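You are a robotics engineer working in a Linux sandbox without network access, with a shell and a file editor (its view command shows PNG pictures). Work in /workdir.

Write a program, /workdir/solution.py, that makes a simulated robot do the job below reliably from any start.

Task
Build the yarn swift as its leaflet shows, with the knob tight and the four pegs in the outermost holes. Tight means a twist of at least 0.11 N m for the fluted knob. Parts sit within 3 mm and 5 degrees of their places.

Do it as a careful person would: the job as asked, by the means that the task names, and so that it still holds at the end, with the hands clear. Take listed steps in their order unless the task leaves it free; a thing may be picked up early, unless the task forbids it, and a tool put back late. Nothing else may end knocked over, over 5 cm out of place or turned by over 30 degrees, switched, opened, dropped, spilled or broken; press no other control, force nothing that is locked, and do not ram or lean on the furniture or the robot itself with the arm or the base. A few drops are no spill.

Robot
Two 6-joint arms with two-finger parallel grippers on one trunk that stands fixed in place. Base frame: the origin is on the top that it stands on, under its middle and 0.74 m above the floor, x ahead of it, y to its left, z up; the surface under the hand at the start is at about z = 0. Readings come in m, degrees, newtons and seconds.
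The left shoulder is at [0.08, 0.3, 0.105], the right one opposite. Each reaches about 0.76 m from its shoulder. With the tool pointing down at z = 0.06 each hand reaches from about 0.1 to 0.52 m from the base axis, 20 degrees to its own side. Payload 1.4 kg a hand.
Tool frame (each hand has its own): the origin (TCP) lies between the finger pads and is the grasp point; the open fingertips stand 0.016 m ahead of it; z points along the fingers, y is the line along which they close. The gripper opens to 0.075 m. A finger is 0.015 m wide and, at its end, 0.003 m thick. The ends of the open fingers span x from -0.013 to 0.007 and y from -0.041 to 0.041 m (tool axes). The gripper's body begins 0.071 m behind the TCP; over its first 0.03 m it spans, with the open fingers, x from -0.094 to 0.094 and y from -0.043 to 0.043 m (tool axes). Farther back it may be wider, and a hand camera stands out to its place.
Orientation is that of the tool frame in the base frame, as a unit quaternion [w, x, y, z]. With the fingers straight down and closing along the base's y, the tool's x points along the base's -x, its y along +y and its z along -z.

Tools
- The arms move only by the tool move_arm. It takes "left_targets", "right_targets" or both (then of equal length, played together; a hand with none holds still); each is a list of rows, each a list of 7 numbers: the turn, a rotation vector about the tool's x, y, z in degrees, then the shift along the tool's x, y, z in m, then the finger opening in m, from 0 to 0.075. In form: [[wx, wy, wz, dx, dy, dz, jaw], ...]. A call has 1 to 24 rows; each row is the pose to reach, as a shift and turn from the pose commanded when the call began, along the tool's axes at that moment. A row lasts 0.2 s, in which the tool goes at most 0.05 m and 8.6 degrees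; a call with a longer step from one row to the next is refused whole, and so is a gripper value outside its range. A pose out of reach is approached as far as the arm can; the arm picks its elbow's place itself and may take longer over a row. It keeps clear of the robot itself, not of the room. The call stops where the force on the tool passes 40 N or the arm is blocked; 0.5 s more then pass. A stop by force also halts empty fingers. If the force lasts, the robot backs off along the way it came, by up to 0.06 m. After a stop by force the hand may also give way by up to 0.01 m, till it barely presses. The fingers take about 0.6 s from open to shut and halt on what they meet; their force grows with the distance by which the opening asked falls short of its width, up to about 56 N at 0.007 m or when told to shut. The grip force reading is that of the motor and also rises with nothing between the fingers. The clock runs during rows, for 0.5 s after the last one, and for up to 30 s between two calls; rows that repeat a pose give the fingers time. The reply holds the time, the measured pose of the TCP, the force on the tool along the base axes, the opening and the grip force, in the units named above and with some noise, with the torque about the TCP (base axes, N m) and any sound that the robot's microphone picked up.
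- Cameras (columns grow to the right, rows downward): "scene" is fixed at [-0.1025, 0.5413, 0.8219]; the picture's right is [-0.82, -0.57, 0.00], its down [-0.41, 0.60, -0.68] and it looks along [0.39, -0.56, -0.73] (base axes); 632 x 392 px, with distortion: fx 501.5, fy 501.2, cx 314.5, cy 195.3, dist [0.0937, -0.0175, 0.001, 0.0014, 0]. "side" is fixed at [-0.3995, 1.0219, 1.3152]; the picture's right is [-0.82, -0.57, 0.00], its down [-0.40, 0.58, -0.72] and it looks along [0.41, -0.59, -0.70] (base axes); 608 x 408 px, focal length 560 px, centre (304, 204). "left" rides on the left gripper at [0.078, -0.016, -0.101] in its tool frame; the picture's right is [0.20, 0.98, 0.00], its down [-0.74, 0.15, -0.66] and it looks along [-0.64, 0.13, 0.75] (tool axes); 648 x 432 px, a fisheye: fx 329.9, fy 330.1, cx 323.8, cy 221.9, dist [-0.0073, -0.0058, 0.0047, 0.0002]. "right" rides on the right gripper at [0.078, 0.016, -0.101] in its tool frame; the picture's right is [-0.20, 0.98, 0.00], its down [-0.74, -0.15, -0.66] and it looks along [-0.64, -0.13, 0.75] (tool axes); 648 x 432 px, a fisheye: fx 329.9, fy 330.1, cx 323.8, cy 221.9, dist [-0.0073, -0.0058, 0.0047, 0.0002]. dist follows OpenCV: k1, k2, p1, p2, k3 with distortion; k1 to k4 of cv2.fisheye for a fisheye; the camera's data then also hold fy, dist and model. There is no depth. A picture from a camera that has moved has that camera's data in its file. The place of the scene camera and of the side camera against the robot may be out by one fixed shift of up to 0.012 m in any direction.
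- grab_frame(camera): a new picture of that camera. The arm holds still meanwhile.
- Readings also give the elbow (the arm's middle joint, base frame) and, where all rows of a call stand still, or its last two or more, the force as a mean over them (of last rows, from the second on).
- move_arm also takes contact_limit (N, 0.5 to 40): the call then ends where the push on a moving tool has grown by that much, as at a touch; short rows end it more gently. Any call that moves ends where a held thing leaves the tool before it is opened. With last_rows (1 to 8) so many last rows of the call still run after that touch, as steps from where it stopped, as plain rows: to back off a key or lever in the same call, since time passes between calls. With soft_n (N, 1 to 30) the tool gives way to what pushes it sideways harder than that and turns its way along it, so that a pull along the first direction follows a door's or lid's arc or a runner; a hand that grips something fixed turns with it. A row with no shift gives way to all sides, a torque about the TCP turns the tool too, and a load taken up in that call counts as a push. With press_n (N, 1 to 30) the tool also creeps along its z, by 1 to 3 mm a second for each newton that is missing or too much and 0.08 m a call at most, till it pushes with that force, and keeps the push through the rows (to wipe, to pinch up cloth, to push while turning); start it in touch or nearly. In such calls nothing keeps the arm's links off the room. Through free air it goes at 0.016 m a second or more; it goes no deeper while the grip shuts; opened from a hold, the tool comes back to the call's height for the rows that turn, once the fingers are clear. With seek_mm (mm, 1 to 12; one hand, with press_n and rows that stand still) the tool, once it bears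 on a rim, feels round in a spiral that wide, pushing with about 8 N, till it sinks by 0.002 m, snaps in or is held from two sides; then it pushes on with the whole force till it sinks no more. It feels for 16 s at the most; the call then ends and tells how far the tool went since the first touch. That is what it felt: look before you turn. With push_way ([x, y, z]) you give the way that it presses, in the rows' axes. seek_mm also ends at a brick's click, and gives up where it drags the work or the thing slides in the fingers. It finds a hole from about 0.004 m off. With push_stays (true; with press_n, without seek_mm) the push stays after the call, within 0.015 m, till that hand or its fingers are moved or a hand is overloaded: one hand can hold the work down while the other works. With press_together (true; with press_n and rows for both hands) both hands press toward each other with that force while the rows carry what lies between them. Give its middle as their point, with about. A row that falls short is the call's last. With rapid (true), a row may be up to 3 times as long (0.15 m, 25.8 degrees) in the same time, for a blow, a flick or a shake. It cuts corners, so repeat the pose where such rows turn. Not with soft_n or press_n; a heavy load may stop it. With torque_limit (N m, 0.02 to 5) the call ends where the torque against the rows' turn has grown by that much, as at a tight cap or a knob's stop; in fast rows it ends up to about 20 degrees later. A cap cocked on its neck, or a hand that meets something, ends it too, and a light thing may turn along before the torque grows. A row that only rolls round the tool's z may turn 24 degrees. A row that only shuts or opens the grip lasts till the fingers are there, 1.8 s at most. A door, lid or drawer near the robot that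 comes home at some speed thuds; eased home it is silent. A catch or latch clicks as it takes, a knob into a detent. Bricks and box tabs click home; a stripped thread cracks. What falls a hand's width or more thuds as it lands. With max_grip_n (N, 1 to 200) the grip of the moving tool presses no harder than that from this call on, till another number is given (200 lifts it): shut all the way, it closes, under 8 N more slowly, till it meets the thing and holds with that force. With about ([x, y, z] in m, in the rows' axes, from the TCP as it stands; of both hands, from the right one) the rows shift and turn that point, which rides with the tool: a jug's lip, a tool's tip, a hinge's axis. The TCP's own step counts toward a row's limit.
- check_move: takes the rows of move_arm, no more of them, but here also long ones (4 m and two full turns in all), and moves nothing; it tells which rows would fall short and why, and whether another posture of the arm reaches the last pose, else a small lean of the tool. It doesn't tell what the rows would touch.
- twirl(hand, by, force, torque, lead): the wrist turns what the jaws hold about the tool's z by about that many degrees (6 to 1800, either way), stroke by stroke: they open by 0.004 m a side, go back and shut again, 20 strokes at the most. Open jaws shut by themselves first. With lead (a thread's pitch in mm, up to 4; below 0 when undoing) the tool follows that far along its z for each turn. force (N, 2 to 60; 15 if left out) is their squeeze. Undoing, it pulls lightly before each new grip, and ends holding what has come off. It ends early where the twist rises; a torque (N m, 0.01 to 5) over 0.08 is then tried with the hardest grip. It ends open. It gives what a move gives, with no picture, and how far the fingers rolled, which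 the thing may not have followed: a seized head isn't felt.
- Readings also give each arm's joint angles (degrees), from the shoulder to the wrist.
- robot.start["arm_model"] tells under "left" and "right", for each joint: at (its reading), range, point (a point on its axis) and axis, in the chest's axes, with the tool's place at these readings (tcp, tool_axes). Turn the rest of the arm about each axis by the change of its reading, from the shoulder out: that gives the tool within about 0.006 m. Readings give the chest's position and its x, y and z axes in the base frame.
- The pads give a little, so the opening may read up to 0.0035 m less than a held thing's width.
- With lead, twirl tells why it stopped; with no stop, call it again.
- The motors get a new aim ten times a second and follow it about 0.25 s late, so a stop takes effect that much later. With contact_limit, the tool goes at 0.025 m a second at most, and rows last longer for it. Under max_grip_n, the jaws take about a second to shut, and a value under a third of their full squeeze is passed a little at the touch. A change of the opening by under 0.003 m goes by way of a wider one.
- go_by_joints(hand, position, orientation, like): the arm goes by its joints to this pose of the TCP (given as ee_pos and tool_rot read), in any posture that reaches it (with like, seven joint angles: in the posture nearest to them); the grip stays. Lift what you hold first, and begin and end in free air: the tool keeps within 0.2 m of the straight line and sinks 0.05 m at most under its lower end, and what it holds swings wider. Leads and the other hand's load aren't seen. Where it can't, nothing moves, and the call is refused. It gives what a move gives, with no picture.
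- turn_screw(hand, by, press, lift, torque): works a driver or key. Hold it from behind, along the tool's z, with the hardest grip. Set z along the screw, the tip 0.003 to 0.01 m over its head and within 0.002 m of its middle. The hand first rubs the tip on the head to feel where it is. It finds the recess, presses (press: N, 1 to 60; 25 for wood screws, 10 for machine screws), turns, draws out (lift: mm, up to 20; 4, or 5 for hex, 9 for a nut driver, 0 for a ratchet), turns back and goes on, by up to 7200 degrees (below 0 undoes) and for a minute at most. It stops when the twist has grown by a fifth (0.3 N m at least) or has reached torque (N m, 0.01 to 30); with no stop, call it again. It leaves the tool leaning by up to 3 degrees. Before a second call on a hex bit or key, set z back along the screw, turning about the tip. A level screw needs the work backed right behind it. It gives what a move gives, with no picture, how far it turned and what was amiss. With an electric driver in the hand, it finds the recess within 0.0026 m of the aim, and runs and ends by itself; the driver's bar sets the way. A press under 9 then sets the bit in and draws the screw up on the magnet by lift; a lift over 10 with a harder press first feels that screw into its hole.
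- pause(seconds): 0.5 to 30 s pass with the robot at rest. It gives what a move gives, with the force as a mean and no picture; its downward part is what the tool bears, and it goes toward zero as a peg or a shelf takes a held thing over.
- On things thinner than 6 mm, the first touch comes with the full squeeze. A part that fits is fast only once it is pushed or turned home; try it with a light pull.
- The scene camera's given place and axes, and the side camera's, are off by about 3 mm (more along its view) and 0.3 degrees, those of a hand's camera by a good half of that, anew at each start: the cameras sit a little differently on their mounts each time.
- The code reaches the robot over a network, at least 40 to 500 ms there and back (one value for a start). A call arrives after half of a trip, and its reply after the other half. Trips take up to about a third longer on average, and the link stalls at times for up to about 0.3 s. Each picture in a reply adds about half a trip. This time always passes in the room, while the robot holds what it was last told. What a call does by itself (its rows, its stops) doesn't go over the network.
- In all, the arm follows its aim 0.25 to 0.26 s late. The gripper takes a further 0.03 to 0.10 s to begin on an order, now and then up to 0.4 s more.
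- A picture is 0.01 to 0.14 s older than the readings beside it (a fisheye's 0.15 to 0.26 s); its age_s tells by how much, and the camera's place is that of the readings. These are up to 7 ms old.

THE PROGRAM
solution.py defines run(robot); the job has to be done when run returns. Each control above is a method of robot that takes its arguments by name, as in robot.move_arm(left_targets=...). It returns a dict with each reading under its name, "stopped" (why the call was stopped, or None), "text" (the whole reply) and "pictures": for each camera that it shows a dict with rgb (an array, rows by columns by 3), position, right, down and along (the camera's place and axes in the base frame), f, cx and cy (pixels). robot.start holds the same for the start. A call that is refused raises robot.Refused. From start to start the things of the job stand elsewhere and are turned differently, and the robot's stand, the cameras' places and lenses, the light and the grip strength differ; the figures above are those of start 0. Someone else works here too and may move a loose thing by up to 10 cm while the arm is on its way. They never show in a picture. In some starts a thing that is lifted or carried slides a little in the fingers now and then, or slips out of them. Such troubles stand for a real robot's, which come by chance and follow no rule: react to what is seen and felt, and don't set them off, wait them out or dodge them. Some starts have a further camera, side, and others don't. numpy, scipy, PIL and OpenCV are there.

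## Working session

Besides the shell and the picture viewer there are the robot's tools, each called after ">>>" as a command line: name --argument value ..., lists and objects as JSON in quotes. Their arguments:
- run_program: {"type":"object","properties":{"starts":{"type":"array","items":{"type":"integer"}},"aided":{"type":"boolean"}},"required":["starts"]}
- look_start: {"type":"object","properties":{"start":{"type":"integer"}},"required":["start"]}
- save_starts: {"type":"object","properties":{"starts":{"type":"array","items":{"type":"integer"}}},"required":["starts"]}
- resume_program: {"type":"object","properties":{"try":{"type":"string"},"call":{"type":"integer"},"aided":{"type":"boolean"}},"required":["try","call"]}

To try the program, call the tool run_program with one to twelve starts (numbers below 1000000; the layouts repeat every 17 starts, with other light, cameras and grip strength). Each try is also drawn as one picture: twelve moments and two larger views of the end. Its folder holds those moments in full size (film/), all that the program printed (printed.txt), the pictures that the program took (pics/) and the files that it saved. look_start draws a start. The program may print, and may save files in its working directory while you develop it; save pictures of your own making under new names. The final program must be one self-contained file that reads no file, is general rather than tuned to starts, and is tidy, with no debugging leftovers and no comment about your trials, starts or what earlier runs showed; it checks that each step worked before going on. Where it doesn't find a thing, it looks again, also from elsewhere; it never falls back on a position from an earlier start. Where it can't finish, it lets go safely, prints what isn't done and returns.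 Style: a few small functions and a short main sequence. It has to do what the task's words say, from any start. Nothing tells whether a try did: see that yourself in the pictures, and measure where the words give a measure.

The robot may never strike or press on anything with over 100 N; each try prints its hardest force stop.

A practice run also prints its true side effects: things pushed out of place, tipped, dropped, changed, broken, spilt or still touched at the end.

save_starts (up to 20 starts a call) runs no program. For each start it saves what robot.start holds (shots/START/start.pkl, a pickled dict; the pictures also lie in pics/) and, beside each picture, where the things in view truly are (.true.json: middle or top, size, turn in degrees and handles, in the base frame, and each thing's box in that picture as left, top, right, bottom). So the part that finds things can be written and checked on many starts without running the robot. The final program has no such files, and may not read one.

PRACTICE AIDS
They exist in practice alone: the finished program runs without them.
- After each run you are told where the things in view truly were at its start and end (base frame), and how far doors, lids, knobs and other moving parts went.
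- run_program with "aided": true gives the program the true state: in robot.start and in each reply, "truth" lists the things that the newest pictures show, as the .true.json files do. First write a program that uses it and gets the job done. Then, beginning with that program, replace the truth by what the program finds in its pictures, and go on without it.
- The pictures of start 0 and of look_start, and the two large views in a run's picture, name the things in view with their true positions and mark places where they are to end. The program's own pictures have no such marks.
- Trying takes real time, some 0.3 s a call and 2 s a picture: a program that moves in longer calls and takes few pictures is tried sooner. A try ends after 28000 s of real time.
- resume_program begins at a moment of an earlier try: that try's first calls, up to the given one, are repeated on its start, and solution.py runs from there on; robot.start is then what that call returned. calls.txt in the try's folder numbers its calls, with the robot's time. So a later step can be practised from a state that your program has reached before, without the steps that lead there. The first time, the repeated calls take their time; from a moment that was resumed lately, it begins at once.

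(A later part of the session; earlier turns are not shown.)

View /tmp/end.png

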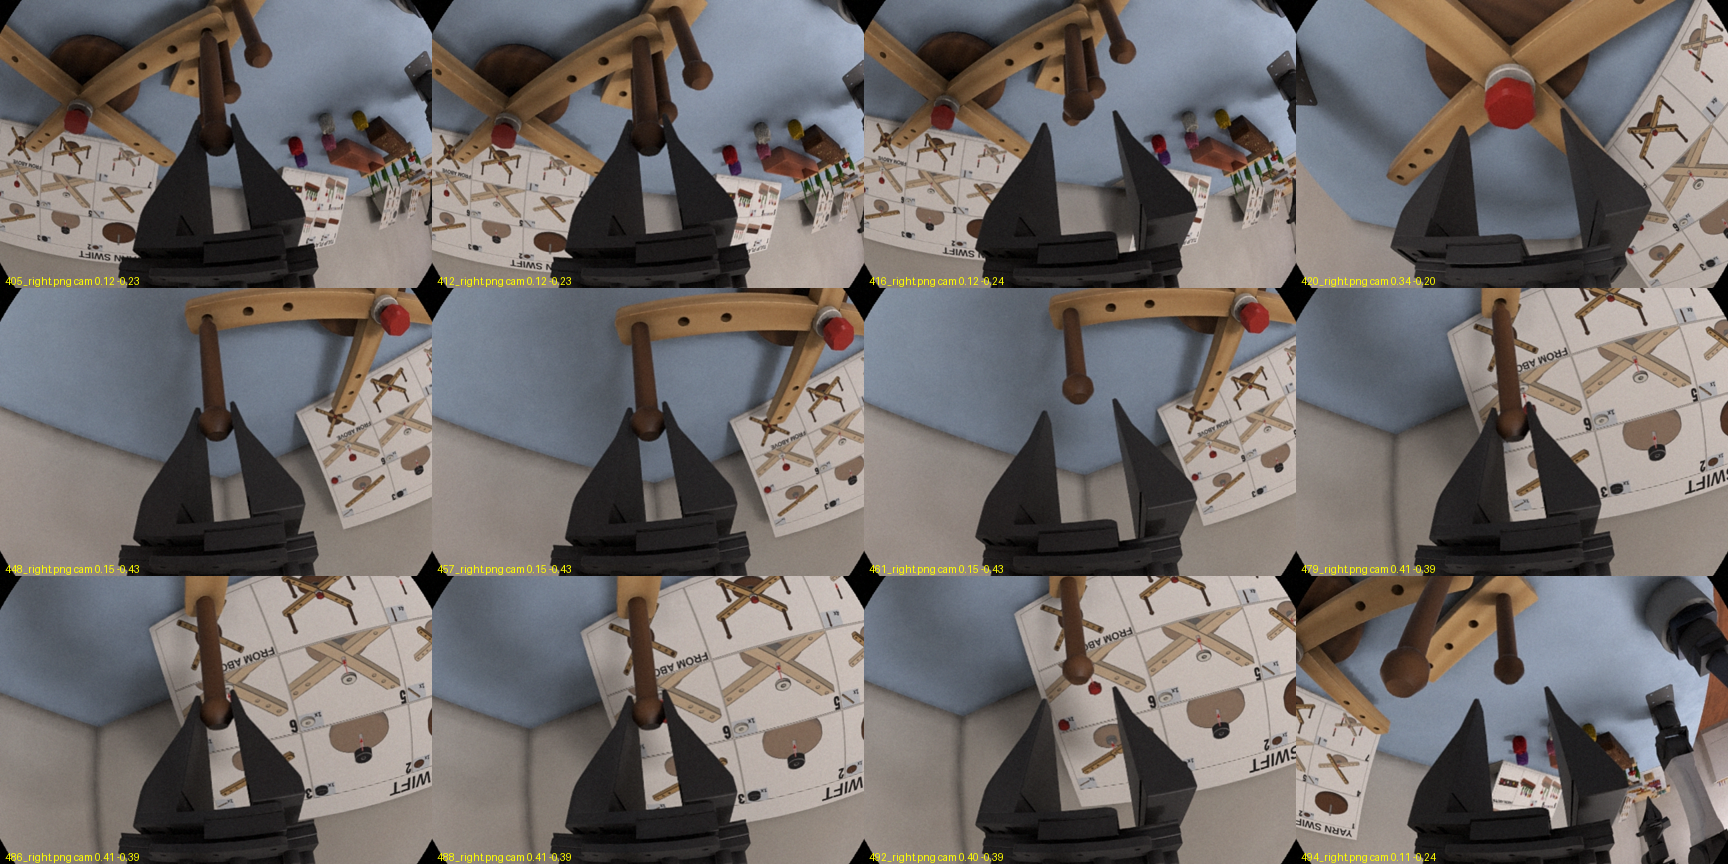

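View /workdir/runs/051_start3009/film.png

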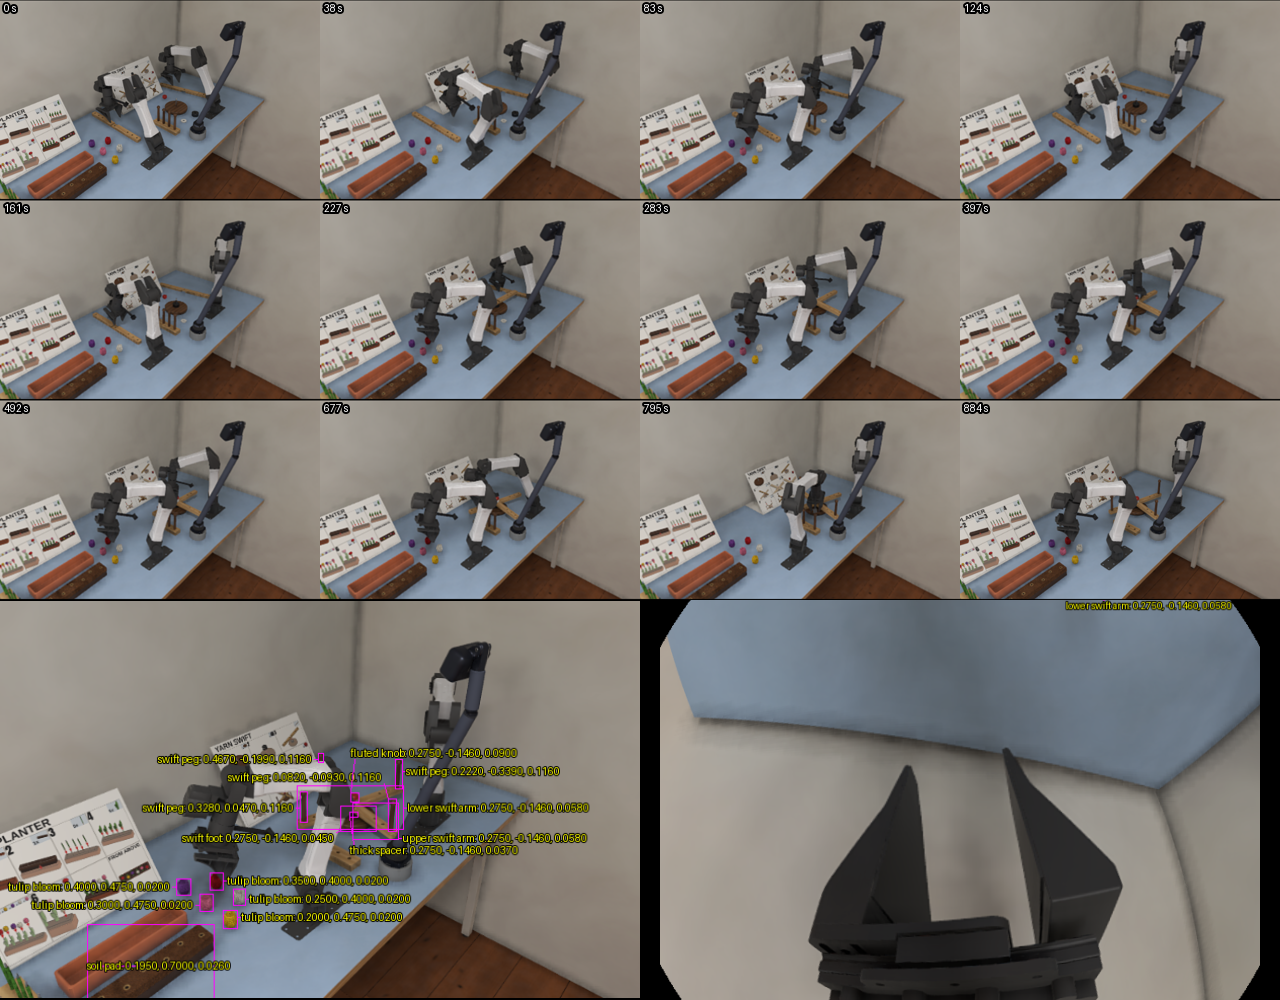

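View /workdir/runs/051_start3012/film.png

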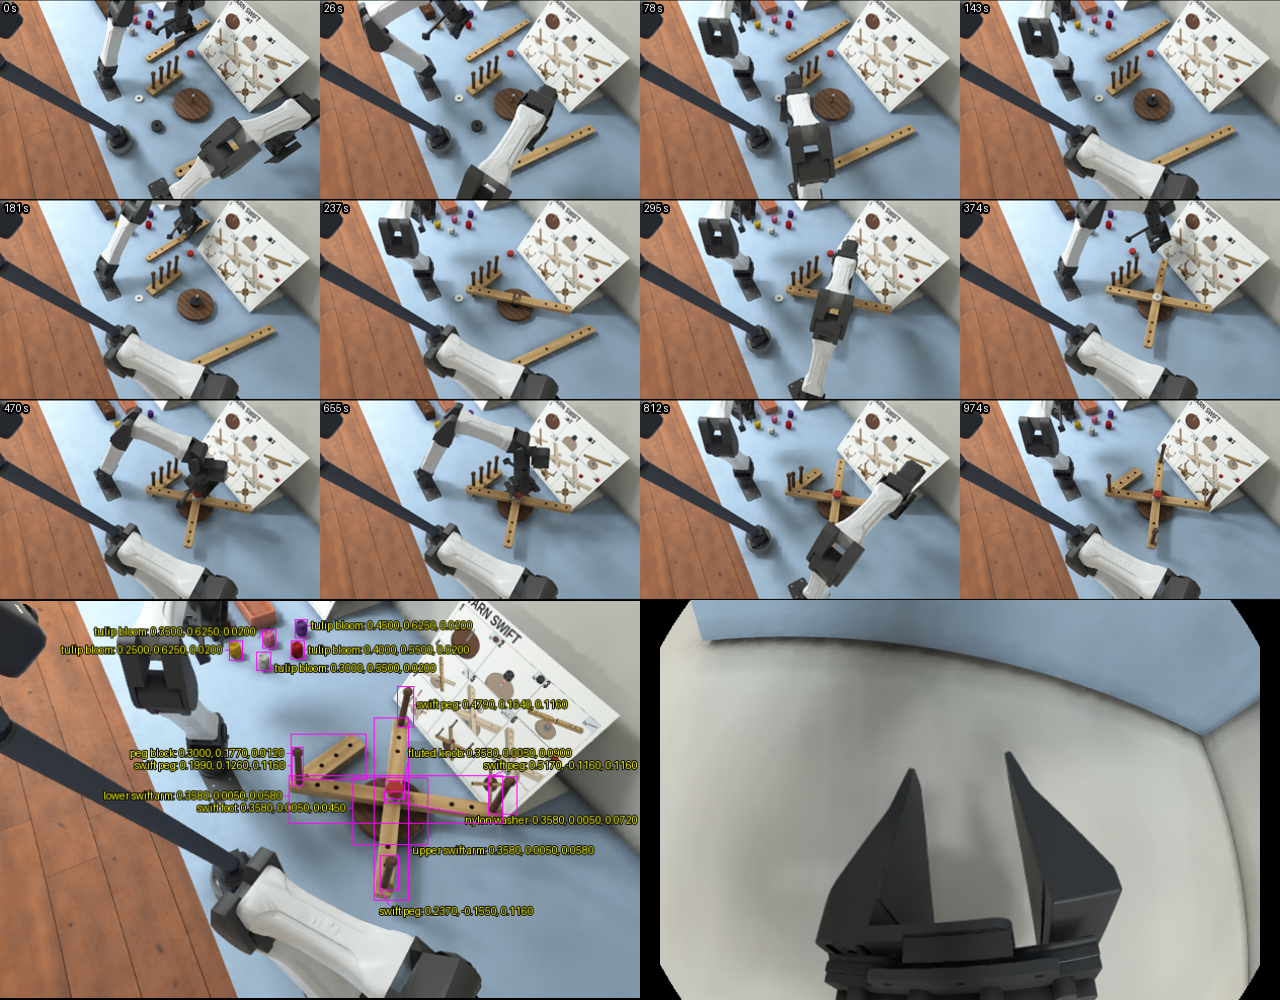

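```bash
cd /workdir; cmp solution.py runs/051_start3009/solution.py && echo "identical to the tested file"; grep -n "^import\|^from" solution.py; grep -n -i "trial\|debug\|earlier run\|start [0-9]\|open(\|pickle\|truth\|imwrite\|\.save(\"" solution.py; grep -n "print(" solution.py; cp solution.py dev/versions/final_v13.py
```

```text
identical to the tested file
8:from itertools import compress, islice
9:from operator import itemgetter
11:import cv2
12:import numpy as np
13:from numpy.linalg import inv, norm
14:from scipy.optimize import linear_sum_assignment
15:from scipy.spatial.distance import cdist
16:from scipy.spatial.transform import Rotation
641:def footprint(solid, yaw, widening):
659:        inside, around = footprint(solid, yaw, 0), footprint(solid, yaw, 0.02)
1856:            print(f"Trying again, because {trouble}.")
1996:            print(f"Trying again, because {trouble}.")
2028:            print(f"Beginning the step anew, because {trouble}.")
2039:            print(f"The hands are not clear, because {trouble}.")
2060:        print("The yarn swift is built.")
2062:        print(f"Stopped, because {trouble}. Not done: {', '.join(left_to_do)}.")
```

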